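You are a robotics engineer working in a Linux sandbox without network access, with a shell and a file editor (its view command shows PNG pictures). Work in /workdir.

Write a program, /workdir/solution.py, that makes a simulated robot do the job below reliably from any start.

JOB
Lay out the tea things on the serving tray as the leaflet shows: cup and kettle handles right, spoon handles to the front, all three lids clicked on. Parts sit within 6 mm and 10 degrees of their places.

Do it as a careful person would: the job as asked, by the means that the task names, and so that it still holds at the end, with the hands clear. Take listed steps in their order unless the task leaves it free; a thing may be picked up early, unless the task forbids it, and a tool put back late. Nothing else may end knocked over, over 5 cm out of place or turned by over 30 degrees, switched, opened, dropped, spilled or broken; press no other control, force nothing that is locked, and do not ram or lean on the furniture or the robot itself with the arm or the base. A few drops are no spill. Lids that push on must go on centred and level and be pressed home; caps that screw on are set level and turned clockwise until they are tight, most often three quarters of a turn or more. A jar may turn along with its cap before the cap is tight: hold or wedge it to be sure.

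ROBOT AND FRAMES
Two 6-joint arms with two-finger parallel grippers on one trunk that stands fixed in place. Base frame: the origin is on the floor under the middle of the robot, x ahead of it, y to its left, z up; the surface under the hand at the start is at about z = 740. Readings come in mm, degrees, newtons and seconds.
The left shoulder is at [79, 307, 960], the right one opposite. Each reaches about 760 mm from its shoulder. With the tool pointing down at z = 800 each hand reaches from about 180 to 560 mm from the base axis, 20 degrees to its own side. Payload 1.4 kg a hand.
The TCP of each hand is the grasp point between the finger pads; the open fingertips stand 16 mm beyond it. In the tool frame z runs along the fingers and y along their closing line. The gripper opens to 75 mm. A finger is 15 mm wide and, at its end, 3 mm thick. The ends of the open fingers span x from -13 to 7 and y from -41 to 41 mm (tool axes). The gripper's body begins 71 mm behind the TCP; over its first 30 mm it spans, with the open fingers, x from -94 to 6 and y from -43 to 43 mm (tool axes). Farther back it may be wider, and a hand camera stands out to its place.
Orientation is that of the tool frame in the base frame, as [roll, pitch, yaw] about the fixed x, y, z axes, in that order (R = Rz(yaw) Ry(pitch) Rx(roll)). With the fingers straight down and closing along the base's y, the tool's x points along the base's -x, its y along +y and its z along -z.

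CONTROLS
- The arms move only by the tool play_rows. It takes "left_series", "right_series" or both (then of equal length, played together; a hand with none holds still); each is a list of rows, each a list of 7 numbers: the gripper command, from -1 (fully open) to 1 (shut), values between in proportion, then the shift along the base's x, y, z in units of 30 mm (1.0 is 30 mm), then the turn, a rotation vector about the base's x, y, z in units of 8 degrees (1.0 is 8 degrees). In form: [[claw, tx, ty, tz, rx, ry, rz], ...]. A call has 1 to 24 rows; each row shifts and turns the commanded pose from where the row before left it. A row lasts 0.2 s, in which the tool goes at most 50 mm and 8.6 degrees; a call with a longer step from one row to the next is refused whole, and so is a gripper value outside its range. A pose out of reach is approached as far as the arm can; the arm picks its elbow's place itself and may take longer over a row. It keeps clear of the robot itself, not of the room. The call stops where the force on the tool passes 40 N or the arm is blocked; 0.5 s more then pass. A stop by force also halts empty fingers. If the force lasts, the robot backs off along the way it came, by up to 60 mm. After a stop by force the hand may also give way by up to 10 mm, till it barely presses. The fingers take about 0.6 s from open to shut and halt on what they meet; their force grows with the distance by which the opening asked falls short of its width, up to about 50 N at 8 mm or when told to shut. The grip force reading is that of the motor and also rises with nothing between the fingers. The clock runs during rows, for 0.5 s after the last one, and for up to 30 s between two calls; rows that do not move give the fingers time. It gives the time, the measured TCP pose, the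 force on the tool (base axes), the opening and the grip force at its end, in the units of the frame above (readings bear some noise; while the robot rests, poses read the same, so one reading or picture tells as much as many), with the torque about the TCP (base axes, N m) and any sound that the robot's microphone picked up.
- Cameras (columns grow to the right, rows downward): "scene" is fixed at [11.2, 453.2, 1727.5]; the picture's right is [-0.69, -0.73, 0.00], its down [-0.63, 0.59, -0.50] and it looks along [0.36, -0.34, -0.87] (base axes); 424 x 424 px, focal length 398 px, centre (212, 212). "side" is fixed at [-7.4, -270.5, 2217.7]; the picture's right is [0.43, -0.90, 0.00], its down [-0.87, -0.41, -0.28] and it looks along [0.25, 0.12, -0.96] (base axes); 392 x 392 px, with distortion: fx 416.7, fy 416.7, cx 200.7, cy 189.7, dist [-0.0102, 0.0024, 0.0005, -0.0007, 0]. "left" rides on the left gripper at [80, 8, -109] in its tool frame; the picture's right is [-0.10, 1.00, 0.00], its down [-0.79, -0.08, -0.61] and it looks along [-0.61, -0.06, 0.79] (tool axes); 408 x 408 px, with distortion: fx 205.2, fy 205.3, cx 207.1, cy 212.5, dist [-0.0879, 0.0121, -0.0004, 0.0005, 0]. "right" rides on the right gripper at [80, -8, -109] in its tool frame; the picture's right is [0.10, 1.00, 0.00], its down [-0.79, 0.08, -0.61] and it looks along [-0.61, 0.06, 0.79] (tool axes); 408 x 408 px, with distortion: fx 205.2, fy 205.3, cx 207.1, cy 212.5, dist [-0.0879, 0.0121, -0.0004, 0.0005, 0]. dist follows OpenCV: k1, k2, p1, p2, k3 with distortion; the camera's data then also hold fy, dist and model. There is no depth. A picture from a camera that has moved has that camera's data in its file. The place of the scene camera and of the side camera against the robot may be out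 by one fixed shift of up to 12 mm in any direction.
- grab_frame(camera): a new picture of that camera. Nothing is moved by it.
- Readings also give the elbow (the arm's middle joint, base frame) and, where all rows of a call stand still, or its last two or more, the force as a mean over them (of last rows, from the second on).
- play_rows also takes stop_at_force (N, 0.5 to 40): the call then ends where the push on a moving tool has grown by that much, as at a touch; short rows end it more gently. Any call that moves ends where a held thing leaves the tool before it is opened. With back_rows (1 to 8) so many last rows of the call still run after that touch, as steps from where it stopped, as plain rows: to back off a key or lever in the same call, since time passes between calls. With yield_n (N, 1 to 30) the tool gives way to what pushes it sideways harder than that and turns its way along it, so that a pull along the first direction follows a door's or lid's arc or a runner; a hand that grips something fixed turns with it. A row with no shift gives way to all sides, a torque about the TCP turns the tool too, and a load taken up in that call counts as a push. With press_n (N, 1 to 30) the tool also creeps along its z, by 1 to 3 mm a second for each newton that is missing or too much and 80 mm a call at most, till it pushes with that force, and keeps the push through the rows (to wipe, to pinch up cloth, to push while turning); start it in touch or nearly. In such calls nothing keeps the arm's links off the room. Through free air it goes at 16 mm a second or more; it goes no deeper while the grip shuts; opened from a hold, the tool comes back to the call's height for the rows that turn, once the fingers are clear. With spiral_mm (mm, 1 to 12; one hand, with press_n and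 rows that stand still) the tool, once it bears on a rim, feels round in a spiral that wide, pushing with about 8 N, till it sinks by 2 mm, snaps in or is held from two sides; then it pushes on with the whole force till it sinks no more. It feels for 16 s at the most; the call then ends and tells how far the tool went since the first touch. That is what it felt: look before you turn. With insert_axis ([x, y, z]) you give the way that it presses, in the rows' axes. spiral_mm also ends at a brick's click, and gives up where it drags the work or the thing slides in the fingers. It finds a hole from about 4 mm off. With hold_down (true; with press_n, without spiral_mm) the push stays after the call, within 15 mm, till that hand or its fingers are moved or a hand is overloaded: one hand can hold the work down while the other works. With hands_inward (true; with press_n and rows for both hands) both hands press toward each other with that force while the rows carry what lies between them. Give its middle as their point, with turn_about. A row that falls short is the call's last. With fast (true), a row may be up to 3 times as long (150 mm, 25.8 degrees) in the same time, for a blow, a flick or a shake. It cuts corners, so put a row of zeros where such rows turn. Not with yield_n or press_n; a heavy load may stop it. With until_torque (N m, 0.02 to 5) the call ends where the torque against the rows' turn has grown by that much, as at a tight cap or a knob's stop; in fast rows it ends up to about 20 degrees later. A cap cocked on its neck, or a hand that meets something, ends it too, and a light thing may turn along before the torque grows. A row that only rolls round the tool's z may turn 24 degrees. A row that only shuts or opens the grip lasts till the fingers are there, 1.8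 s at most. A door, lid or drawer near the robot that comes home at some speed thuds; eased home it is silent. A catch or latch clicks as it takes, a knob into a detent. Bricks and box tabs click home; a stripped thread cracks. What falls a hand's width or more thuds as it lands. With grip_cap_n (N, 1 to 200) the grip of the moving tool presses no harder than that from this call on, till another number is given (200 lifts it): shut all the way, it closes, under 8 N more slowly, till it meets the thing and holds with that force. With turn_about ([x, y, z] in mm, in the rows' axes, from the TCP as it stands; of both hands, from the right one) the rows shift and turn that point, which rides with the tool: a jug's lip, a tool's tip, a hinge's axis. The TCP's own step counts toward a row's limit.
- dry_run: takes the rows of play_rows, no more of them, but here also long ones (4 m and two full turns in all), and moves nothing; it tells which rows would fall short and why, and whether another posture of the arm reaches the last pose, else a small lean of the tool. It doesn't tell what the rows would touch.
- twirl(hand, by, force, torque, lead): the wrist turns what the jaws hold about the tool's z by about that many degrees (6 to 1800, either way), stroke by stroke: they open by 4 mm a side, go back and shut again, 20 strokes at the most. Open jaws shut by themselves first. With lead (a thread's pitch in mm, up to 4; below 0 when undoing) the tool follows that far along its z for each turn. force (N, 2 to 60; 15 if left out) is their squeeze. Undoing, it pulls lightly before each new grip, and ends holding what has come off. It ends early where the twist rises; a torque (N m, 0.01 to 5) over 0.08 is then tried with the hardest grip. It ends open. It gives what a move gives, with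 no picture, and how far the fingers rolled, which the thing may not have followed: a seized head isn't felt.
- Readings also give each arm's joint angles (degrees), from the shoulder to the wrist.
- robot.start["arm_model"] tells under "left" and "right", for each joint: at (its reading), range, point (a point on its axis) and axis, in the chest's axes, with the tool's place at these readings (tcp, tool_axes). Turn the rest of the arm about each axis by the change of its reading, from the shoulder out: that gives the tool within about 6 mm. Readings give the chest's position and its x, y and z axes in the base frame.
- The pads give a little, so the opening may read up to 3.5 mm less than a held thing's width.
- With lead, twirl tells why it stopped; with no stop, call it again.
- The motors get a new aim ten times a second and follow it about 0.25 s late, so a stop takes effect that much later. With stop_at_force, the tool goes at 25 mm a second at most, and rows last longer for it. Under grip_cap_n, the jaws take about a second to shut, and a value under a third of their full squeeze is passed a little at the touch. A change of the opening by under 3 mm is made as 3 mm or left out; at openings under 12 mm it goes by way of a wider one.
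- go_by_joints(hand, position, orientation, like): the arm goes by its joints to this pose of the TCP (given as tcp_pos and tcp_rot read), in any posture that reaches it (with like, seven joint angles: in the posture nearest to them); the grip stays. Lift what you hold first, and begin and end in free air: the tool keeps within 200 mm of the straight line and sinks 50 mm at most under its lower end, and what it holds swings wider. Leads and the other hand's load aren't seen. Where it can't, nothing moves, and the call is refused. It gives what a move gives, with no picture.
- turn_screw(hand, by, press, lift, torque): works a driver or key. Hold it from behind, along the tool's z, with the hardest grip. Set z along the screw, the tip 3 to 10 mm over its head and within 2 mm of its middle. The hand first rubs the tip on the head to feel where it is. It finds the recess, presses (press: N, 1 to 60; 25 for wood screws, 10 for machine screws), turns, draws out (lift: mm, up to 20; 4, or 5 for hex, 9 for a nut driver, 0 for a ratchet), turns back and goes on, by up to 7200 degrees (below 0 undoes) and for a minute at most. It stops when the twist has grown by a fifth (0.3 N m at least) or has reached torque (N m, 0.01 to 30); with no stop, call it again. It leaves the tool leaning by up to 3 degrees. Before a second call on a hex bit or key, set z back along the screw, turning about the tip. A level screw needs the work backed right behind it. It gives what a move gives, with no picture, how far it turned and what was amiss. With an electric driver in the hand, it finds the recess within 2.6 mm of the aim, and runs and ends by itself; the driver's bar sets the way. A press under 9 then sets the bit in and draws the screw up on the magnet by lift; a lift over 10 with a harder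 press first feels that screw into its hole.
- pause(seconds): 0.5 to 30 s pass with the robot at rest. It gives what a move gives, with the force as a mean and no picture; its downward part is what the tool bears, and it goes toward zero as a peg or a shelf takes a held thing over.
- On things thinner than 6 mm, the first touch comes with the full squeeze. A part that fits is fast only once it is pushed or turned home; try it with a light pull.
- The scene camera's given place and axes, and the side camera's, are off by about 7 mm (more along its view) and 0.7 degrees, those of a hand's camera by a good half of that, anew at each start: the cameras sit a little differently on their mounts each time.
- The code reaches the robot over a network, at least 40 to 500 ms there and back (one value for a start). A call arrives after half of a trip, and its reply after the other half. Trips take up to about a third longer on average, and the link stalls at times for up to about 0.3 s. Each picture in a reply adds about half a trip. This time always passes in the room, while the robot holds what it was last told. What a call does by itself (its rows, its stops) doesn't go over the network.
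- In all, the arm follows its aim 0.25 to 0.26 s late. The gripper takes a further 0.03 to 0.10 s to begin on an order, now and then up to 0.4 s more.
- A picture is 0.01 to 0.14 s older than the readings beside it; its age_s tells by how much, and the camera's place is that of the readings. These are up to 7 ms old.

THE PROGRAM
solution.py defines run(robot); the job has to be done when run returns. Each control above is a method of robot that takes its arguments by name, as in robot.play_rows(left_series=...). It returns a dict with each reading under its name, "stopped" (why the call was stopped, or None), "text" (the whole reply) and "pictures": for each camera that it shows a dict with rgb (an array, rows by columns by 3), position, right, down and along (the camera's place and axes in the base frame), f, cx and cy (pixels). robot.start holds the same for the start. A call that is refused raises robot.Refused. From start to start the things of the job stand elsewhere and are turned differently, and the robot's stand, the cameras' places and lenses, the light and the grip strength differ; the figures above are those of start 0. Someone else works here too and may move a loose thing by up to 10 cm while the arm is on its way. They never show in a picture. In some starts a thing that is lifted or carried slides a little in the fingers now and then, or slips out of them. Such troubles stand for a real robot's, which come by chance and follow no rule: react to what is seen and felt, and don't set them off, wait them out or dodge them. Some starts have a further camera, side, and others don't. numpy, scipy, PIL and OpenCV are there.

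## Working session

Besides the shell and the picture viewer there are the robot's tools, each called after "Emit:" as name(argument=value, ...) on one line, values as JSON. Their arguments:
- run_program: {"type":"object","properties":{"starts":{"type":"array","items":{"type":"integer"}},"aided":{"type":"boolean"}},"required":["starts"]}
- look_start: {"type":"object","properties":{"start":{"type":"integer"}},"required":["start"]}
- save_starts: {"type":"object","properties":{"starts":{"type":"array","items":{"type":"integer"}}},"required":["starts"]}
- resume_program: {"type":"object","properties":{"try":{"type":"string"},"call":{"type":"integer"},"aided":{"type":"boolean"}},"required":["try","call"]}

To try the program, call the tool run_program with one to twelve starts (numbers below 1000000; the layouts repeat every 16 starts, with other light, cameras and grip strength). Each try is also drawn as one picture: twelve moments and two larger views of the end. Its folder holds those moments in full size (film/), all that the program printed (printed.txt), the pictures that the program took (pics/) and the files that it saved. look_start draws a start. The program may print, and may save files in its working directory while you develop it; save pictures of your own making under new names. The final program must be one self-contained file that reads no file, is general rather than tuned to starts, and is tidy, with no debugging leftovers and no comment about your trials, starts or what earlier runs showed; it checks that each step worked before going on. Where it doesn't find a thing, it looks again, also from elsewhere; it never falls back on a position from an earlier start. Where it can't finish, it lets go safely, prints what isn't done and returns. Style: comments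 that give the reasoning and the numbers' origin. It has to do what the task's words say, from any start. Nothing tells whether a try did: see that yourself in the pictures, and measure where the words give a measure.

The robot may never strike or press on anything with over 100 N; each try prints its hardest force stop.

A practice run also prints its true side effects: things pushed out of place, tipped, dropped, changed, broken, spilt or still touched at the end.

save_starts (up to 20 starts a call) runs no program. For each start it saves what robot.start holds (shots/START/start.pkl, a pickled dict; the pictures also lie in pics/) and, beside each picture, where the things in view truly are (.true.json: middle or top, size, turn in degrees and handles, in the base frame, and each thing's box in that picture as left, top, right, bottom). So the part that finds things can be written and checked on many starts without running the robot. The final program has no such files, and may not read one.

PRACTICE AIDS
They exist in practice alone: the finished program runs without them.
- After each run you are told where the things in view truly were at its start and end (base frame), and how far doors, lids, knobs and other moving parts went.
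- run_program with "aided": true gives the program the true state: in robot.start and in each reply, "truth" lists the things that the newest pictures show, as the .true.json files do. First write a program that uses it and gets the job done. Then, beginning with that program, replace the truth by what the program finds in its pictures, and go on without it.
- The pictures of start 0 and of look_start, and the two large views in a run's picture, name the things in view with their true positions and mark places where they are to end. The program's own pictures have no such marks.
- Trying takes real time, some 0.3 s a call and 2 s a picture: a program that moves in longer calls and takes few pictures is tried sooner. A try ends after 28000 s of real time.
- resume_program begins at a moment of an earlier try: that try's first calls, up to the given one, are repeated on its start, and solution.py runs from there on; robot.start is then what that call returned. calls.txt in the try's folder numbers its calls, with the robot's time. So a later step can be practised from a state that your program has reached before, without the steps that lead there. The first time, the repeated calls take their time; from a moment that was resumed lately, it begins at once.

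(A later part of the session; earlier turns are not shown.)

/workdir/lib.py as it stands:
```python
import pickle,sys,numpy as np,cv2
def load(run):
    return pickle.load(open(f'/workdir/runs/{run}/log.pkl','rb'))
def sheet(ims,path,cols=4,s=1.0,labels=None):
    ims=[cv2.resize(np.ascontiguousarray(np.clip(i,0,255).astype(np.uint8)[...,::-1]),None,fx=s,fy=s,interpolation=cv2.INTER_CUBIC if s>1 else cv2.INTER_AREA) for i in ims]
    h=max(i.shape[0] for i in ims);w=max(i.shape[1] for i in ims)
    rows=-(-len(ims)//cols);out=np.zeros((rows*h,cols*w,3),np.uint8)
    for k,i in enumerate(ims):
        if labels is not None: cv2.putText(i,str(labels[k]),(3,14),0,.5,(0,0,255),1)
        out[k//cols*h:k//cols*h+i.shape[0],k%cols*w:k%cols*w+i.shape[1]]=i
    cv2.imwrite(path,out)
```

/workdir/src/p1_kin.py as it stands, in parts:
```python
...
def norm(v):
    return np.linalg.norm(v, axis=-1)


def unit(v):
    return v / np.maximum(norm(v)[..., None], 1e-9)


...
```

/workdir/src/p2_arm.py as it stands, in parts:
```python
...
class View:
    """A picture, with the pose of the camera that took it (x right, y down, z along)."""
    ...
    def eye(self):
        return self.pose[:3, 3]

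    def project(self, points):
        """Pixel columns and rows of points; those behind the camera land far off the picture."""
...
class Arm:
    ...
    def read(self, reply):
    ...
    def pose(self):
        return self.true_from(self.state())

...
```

View /workdir/v/a.png

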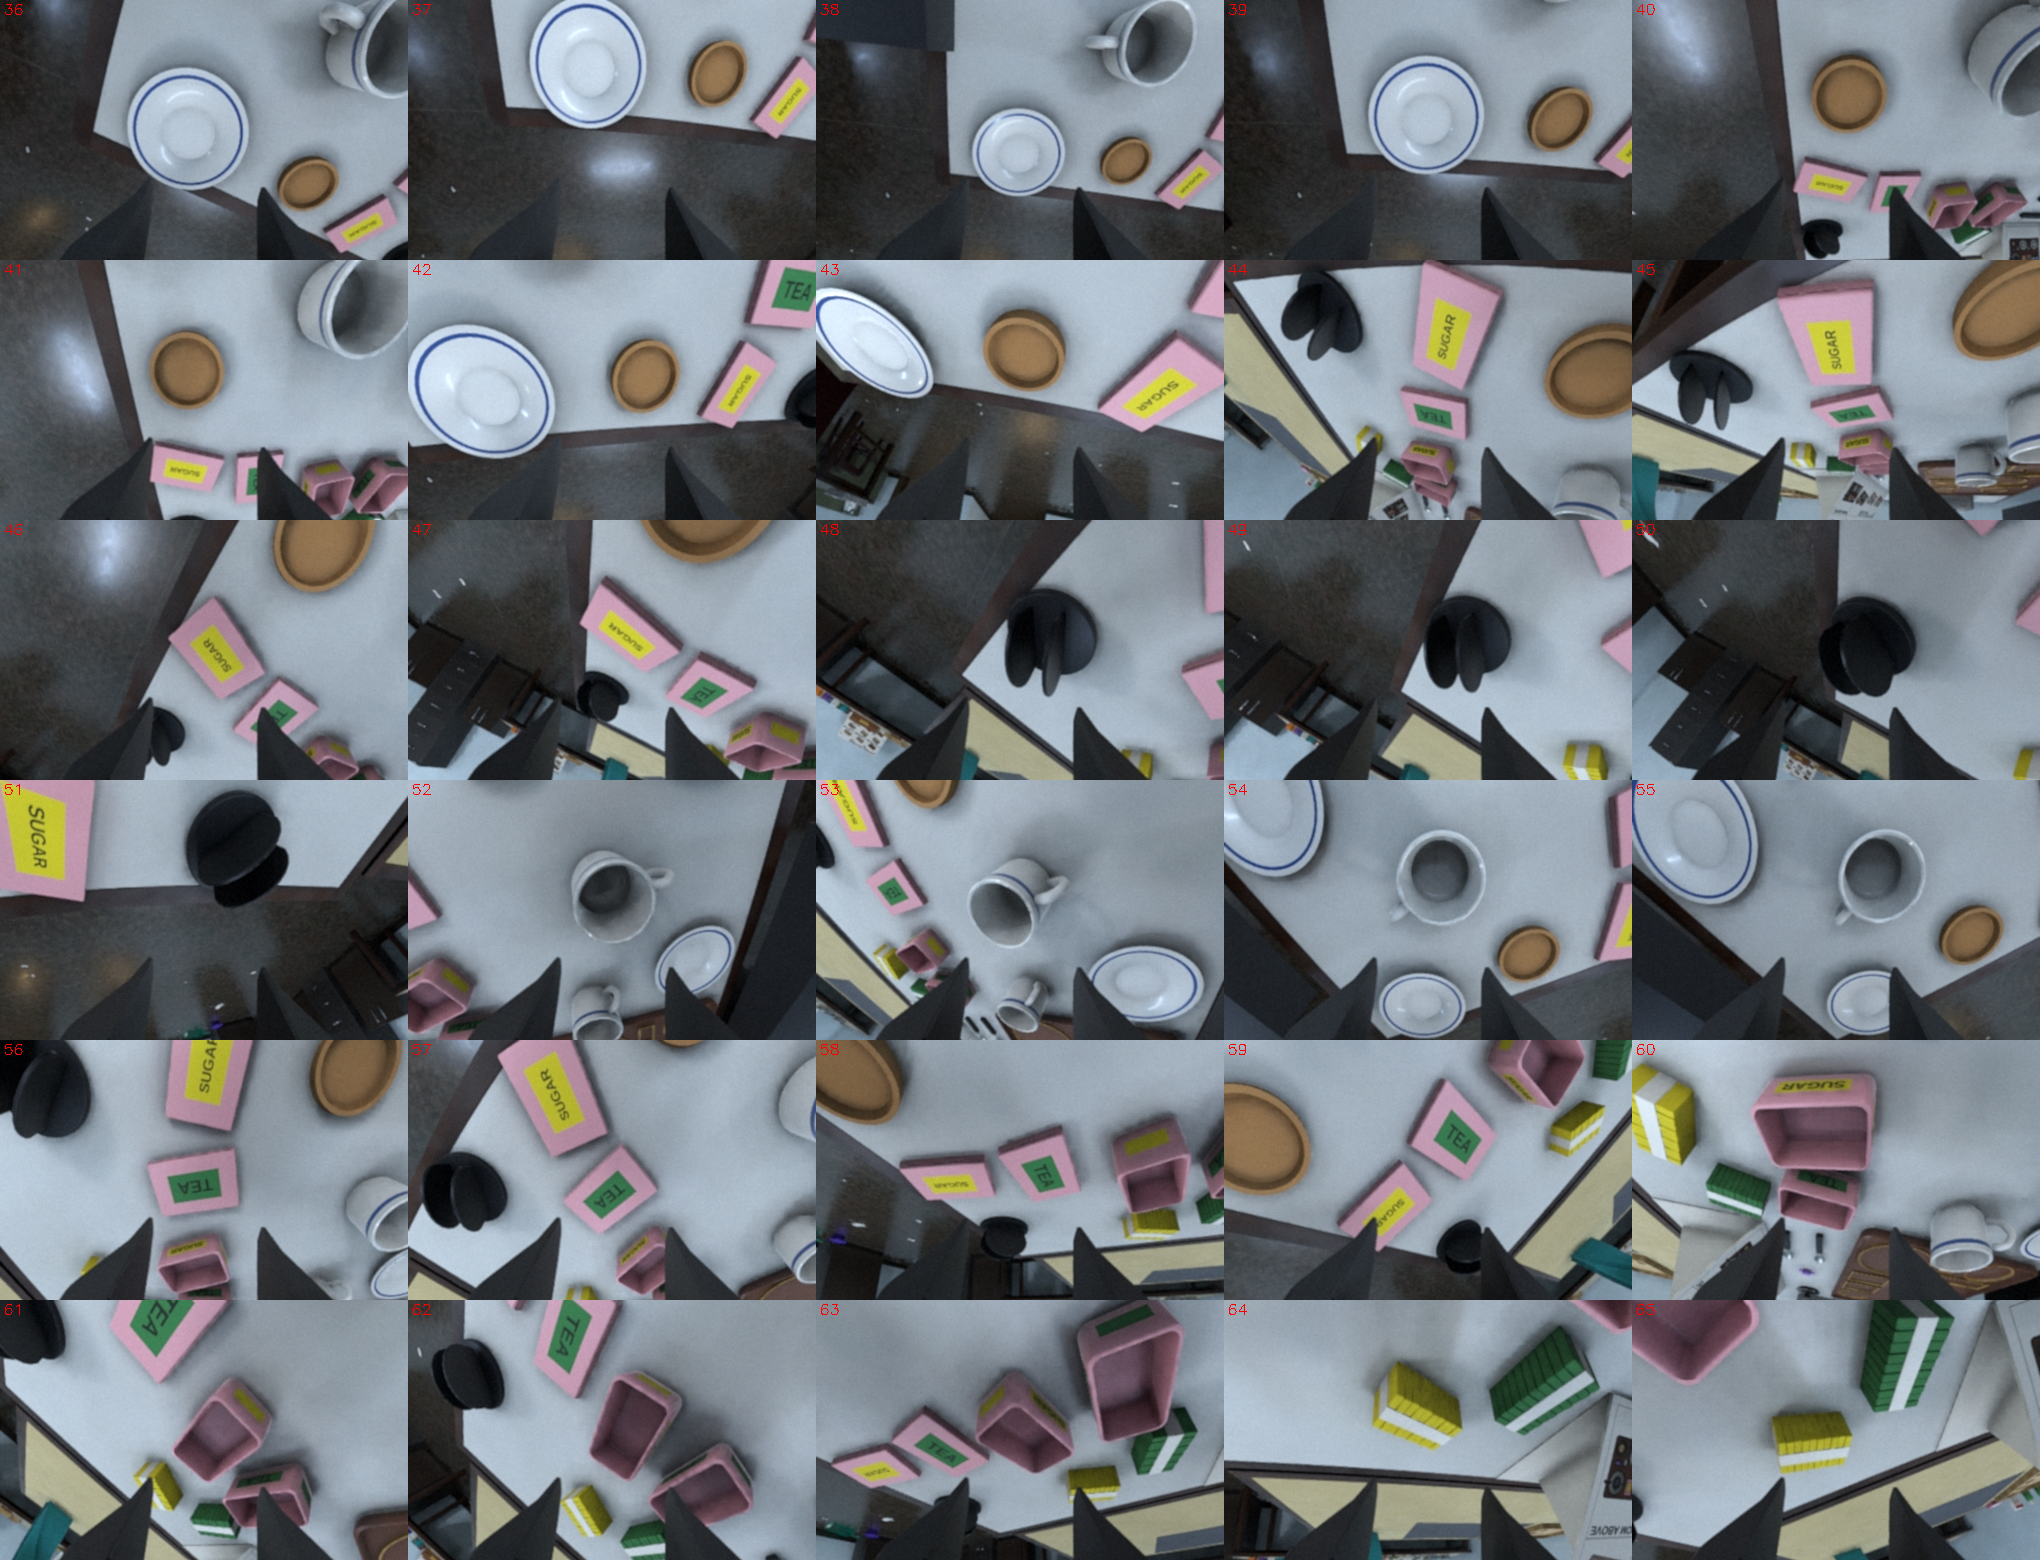

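View /workdir/v/c.png

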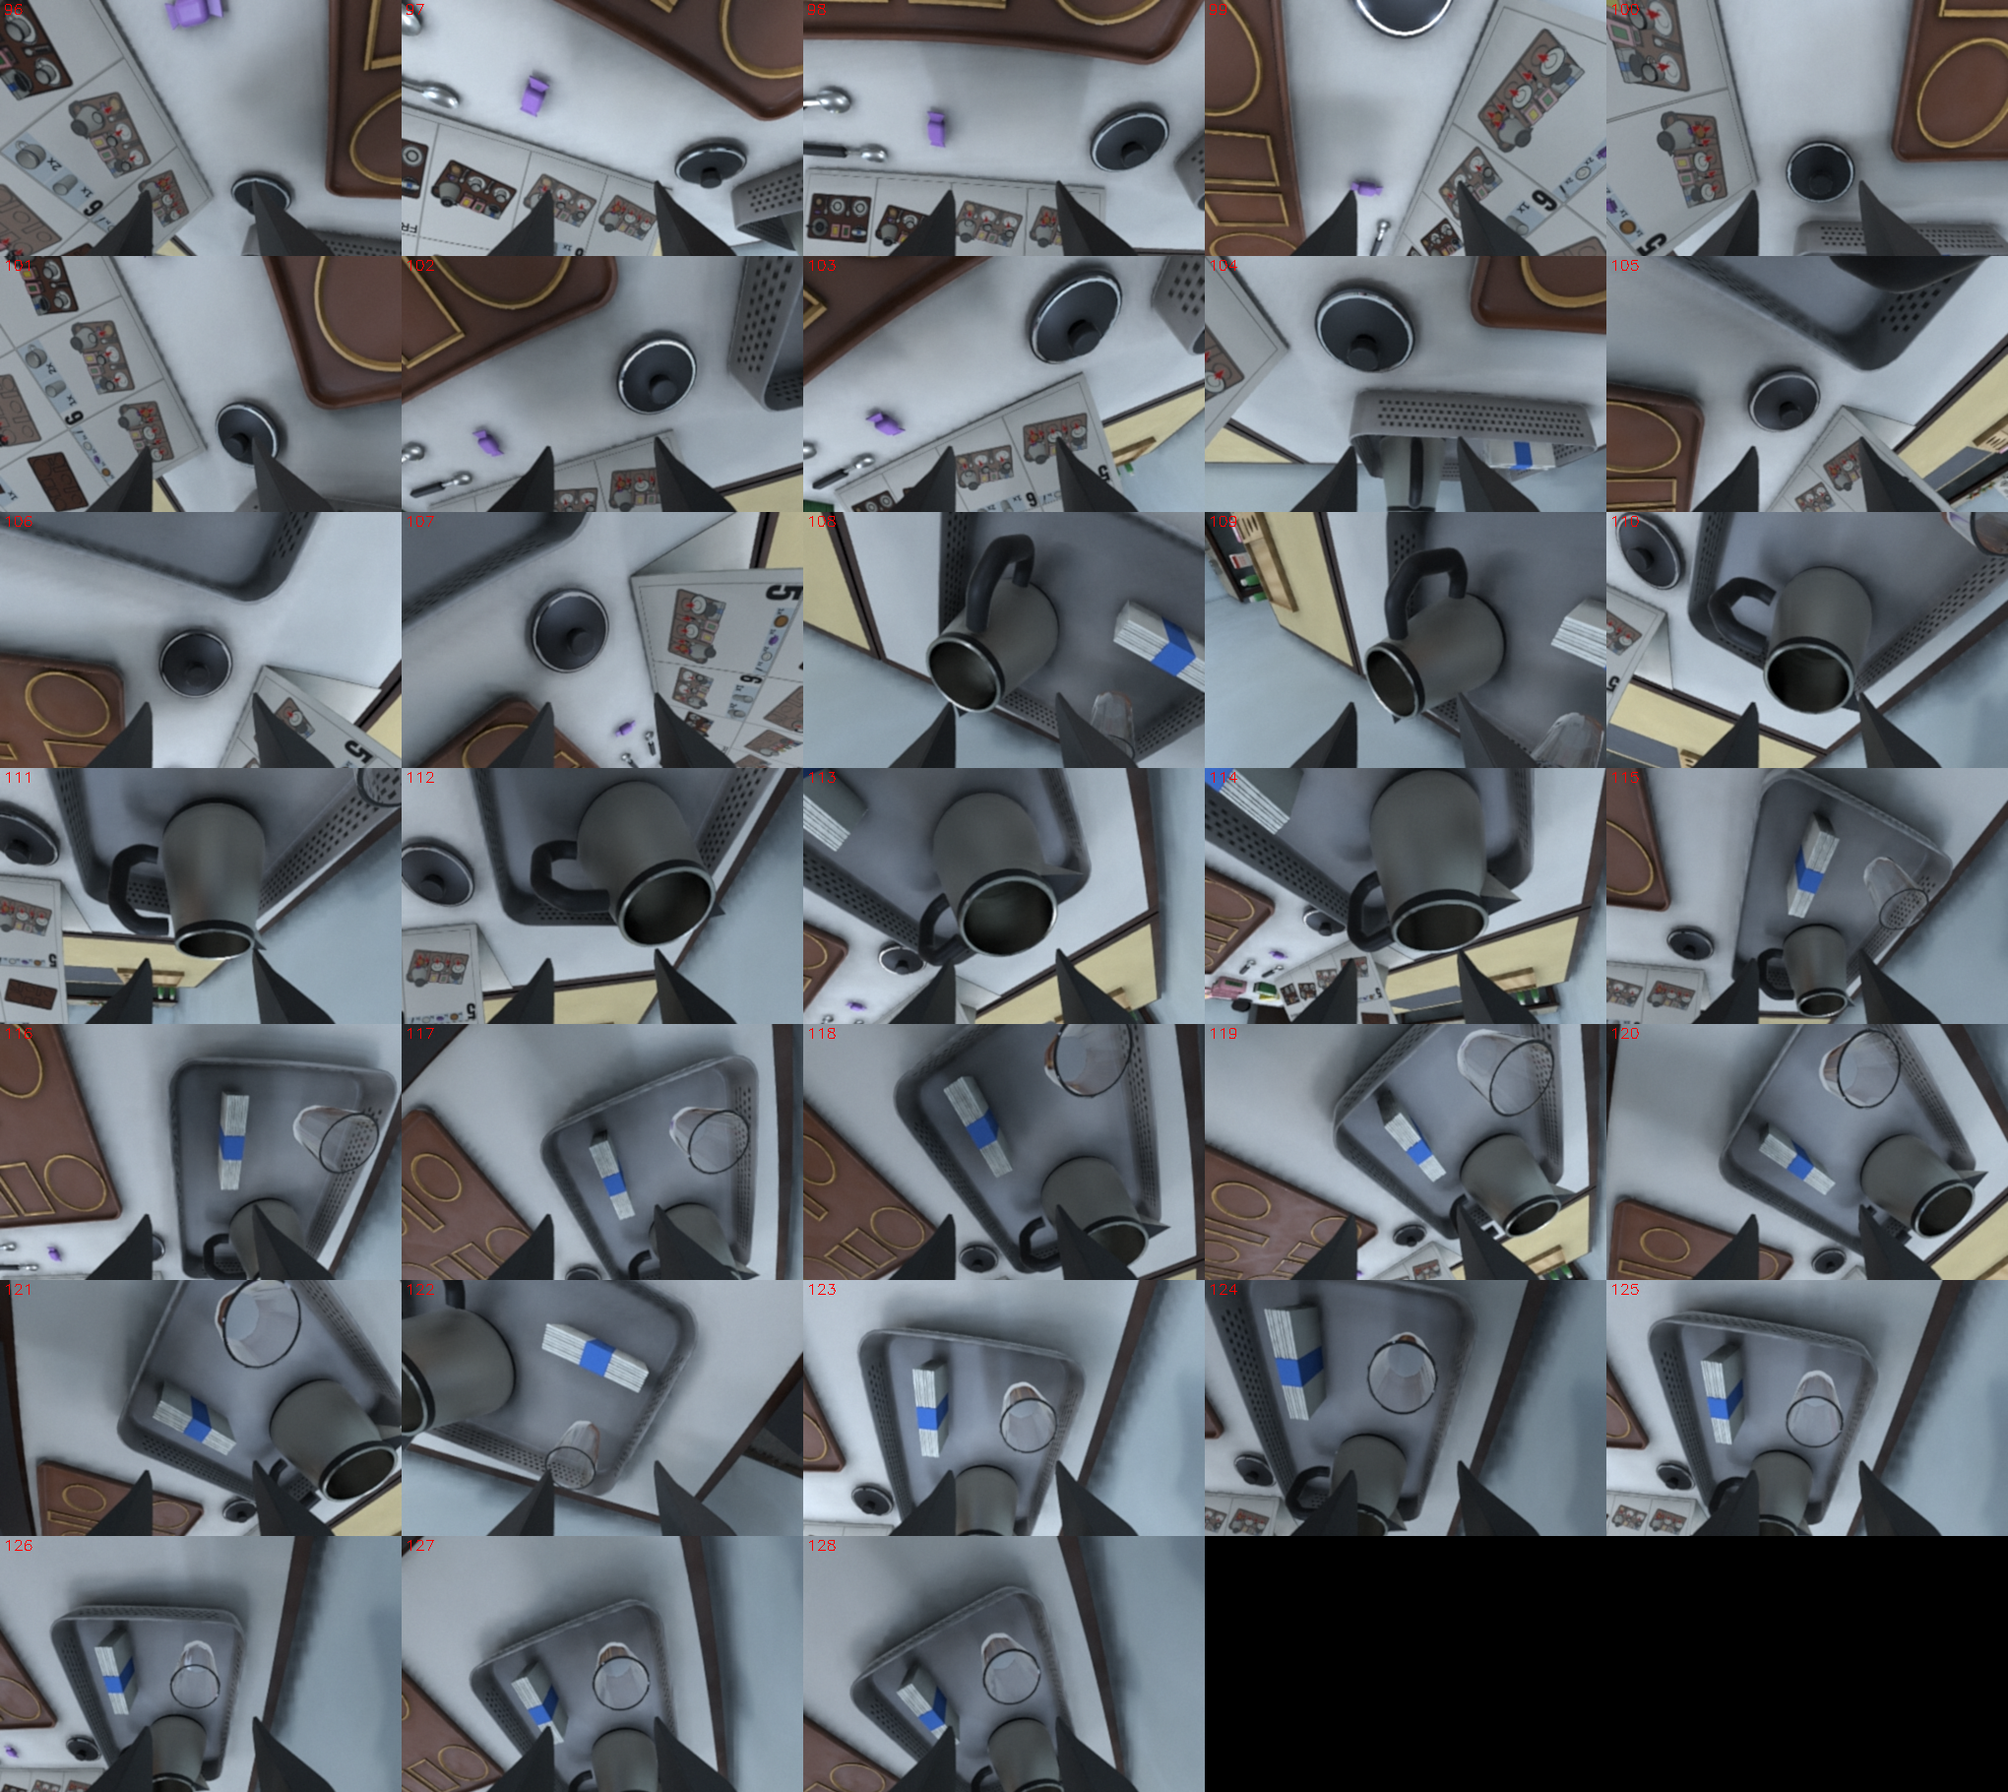

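```bash
cd /workdir; cat >> lib.py <<'E'
exec(open('/workdir/src/p1_kin.py').read());exec(open('/workdir/src/p2_arm.py').read());exec(open('/workdir/src/p3_tray.py').read())
def views(d,tags=('tour',)):
    out=[]
    for i,l in enumerate(d['log']):
        if l['tag'] in tags:
            v=View(dict(l['pic'],rgb=l['rgb']),l['pose'],l['gap']);v.i=i;v.hand=l['h'];v.state=l['state'];out.append(v)
    return out
def virt(v,c,half=60,n=400,up=(0,0,1)):
    """virtual pinhole aimed at c"""
    c=np.asarray(c,float);z=unit(c-v.eye);x=unit(np.cross(z,up));y=np.cross(z,x)
    P=np.eye(4);P[:3,:3]=np.c_[x,y,z];P[:3,3]=v.eye
    f=n/2/half*norm(c-v.eye)
    u,w=np.meshgrid(np.arange(n)-n/2+.5,np.arange(n)-n/2+.5)
    pts=v.eye+(u[...,None]*x+w[...,None]*y)/f*200+z*200
    uv=v.project(pts).astype(np.float32)
    im=cv2.remap(v.rgb,uv,None,cv2.INTER_CUBIC)
    return View(dict(rgb=im,f=f,cx=n/2,cy=n/2),P)
def draw(v,im,pts,col=(255,0,0),closed=False):
    uv=v.project(np.asarray(pts,float));cv2.polylines(im,[np.round(uv*16).astype(np.int32)],closed,col,1,cv2.LINE_AA,4)
def dots(v,im,pts,col=(255,0,0),r=1):
    for p in v.project(np.asarray(pts,float)).reshape(-1,2): cv2.circle(im,tuple(np.round(p*16).astype(int).tolist()),int(r*16),col,-1,cv2.LINE_AA,4)
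def best(V,c,n=4,maxd=330):
    c=np.asarray(c,float);o=[]
    for v in V:
        uv=v.project(c);d=norm(c-v.eye)
        if 70<uv[0]<340 and 50<uv[1]<165 and d<maxd and (c-v.eye)@v.pose[:3,2]>0: o.append((d,v))
    return [v for d,v in sorted(o,key=lambda t:t[0])[:n]]
def bright(im,g=None):
    g=g or 235/np.percentile(im,99)
    return np.ascontiguousarray((np.clip(im*g/255,0,1)**.8*255).astype(np.uint8))
def truth(d,name,key='truth'):
    return [t for t in d[key] if name in t['name']]
E
cat > t20.py <<'E'
from lib import *
D={r:load('006_start'+r) for r in ('5','7','12')}
for t in D['5']['truth']: print(t)
ims=[];lab=[]
for name,half in (('saucer',70),('cup',60),('stand',60),('coaster',45)):
  for r in ('5','12'):
    d=D[r];V=views(d);t=truth(d,name,'end')[-1]
    vs=best(V,t['centre'],12,400);vs.sort(key=lambda v:unit(v.eye-t['centre'])[2])
    for v in (vs[0],vs[-1]) if r=='12' else (vs[0],vs[1],vs[len(vs)//2]):
        w=virt(v,t['centre'],half);im=bright(w.rgb,1.25);dots(w,im,[t['centre']]);ims.append(im);lab.append(f"{r}:{v.i} el{np.degrees(np.arcsin(unit(v.eye-t['centre'])[2])):.0f} d{norm(v.eye-t['centre']):.0f}")
sheet(ims,'v/a.png',5,1,lab)
E
OMP_NUM_THREADS=1 python3 t20.py
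```

```text
{'name': 'serving tray', 'centre': [318.0, 32.0, 749.0], 'size': [440.0, 310.0, 18.0], 'yaw': -91.0, 'tilt': 0, 'foot_top_z': [740.0, 758.0]}
{'name': 'small guest kettle', 'centre': [521.0, 465.0, 810.0], 'size': [175.0, 120.0, 132.0], 'yaw': -96.0, 'tilt': 0, 'foot_top_z': [744.0, 876.0], 'handles': [[513.0, 389.0, 820.0]]}
{'name': 'small fluted glass', 'centre': [358.0, 540.0, 790.0], 'size': [60.0, 58.0, 92.0], 'yaw': -96.0, 'tilt': 0, 'foot_top_z': [744.0, 836.0]}
{'name': 'banded napkin pack', 'centre': [361.0, 429.0, 777.0], 'size': [100.0, 21.0, 66.0], 'yaw': -6.0, 'tilt': 0, 'foot_top_z': [744.0, 810.0]}
{'name': 'rimmed cork coaster', 'centre': [379.0, -521.0, 746.0], 'size': [68.0, 68.0, 13.0], 'yaw': 129.0, 'tilt': 0, 'foot_top_z': [740.0, 753.0]}
{'name': 'round napkin stand', 'centre': [641.0, -540.0, 768.0], 'size': [84.0, 84.0, 56.0], 'yaw': -137.0, 'tilt': 0, 'foot_top_z': [740.0, 796.0]}
{'name': 'blue-rimmed saucer', 'centre': [219.0, -276.0, 748.0], 'size': [113.0, 116.0, 16.0], 'yaw': -93.0, 'tilt': 0, 'foot_top_z': [740.0, 756.0]}
{'name': 'blue-banded cup', 'centre': [359.0, -260.0, 771.0], 'size': [87.0, 60.0, 62.0], 'yaw': -131.0, 'tilt': 0, 'foot_top_z': [740.0, 802.0]}
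{'name': 'black-handled spoon', 'centre': [528.0, -81.0, 745.0], 'size': [23.0, 117.0, 11.0], 'yaw': 2.0, 'tilt': 0, 'foot_top_z': [740.0, 751.0]}
{'name': 'blue-rimmed saucer', 'centre': [233.0, -534.0, 748.0], 'size': [113.0, 116.0, 16.0], 'yaw': 11.0, 'tilt': 0, 'foot_top_z': [740.0, 756.0]}
{'name': 'blue-banded cup', 'centre': [313.0, -400.0, 771.0], 'size': [87.0, 60.0, 62.0], 'yaw': -171.0, 'tilt': 0, 'foot_top_z': [740.0, 802.0]}
{'name': 'black-handled spoon', 'centre': [590.0, -70.0, 745.0], 'size': [23.0, 117.0, 11.0], 'yaw': -3.0, 'tilt': 0, 'foot_top_z': [740.0, 751.0]}
{'name': 'pink tea tub', 'centre': [532.0, -252.0, 760.0], 'size': [52.0, 80.0, 40.0], 'yaw': -96.0, 'tilt': 0, 'foot_top_z': [740.0, 780.0]}
{'name': 'tea bag pack', 'centre': [630.0, -228.0, 757.0], 'size': [40.0, 64.0, 34.0], 'yaw': 74.0, 'tilt': 0, 'foot_top_z': [740.0, 773.0]}
{'name': 'pink sugar tub', 'centre': [536.0, -337.0, 760.0], 'size': [52.0, 80.0, 40.0], 'yaw': -77.0, 'tilt': 0, 'foot_top_z': [740.0, 780.0]}
{'name': 'sugar sachet pack', 'centre': [677.0, -314.0, 757.0], 'size': [40.0, 64.0, 34.0], 'yaw': 156.0, 'tilt': 0, 'foot_top_z': [740.0, 773.0]}
```

View /workdir/v/a.png

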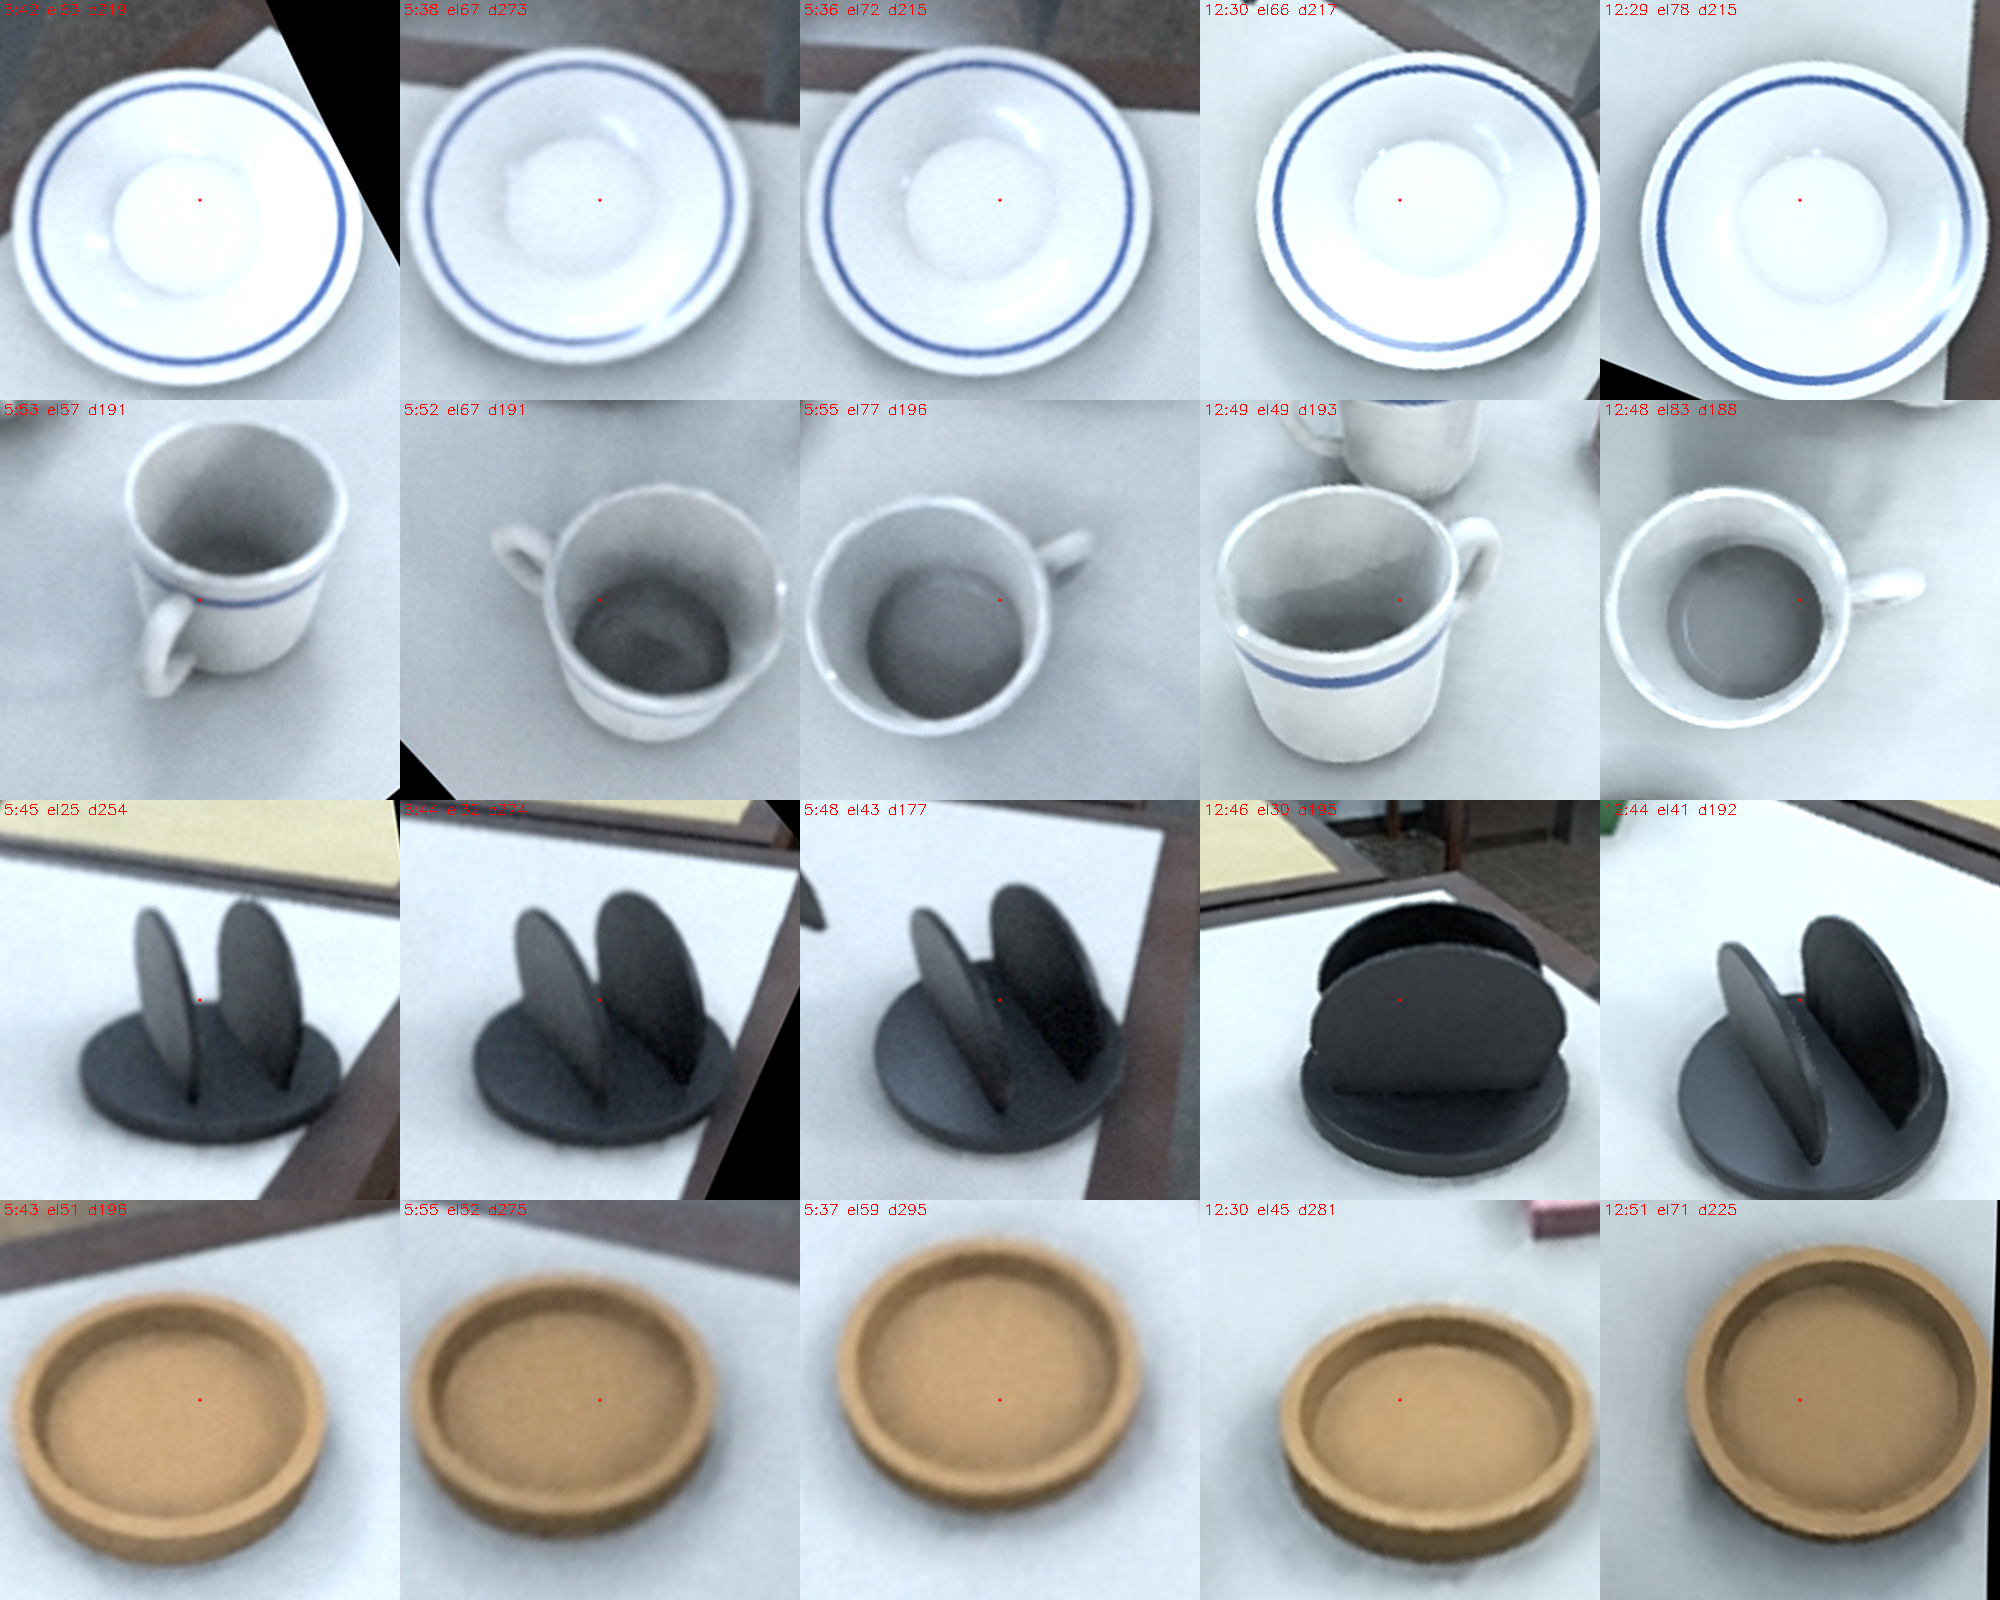

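```bash
cd /workdir; cat > t21.py <<'E'
from lib import *
import geo
D={r:load('006_start'+r) for r in ('5','7','12')}
def blob(V,test,z):
    P=[]
    for v in V:
        m=test(v.rgb);m[190:]=0
        n,lb,st,ce=cv2.connectedComponentsWithStats(m.astype(np.uint8))
        if n>1 and st[1:,4].max()>150:
            c=ce[1+st[1:,4].argmax()];x=(c-v.centre)/v.focal;x=x*(1+.09*x@x);r=v.pose[:3,:3]@[*x,1];P.append(v.eye+r*(z-v.eye[2])/r[2])
    return np.median(P,0)
purple=lambda c:(c[...,2]>c[...,1]*1.35)&(c[...,0]>c[...,1]*1.1)&(c[...,2]>90)
ims=[];lab=[]
def add(r,V,c,half,k=(0,1,-1),g=1.25,n=12,maxd=400):
    c=np.array(c,float)
    vs=best(V,c,n,maxd);vs.sort(key=lambda v:unit(v.eye-c)[2])
    for j in k:
        v=vs[min(j,len(vs)-1)];w=virt(v,c,half);im=bright(w.rgb,g);ims.append(im);lab.append(f"{r}:{v.i} el{np.degrees(np.arcsin(unit(v.eye-c)[2])):.0f} d{norm(v.eye-c):.0f}")
V={r:views(D[r]) for r in D}
add('5',V['5'],truth(D['5'],'kettle')[0]['centre'],115,(0,3),1.8);add('12',V['12'],truth(D['12'],'kettle')[0]['centre'],115,(0,-1),1.8);add('7',V['7'],truth(D['7'],'kettle')[0]['centre'],115,(-1,),1.8)
add('5',V['5'],[570,280,750],60,(0,2,-1),1.6);
add('12',V['12'],truth(D['12'],'glass')[0]['centre'],70,(0,),1.6);add('7',V['7'],truth(D['7'],'glass')[0]['centre'],70,(0,),1.6)
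add('12',V['12'],truth(D['12'],'tea tub')[0]['centre'],60,(0,2,-1));add('12',V['12'],truth(D['12'],'sachet')[0]['centre'],50,(0,-1))
s=blob(V['12'],purple,745);print(s);add('12',V['12'],s,35,(0,-1),n=5);add('12',V['12'],truth(D['12'],'spoon')[0]['centre'],70,(0,-1),n=5);add('12',V['12'],truth(D['12'],'napkin pack')[0]['centre'],70,(0,))
sheet(ims,'v/a.png',5,1,lab)
E
OMP_NUM_THREADS=1 python3 t21.py
```

```text
[641.71830448 -41.86414907 745.        ]
```

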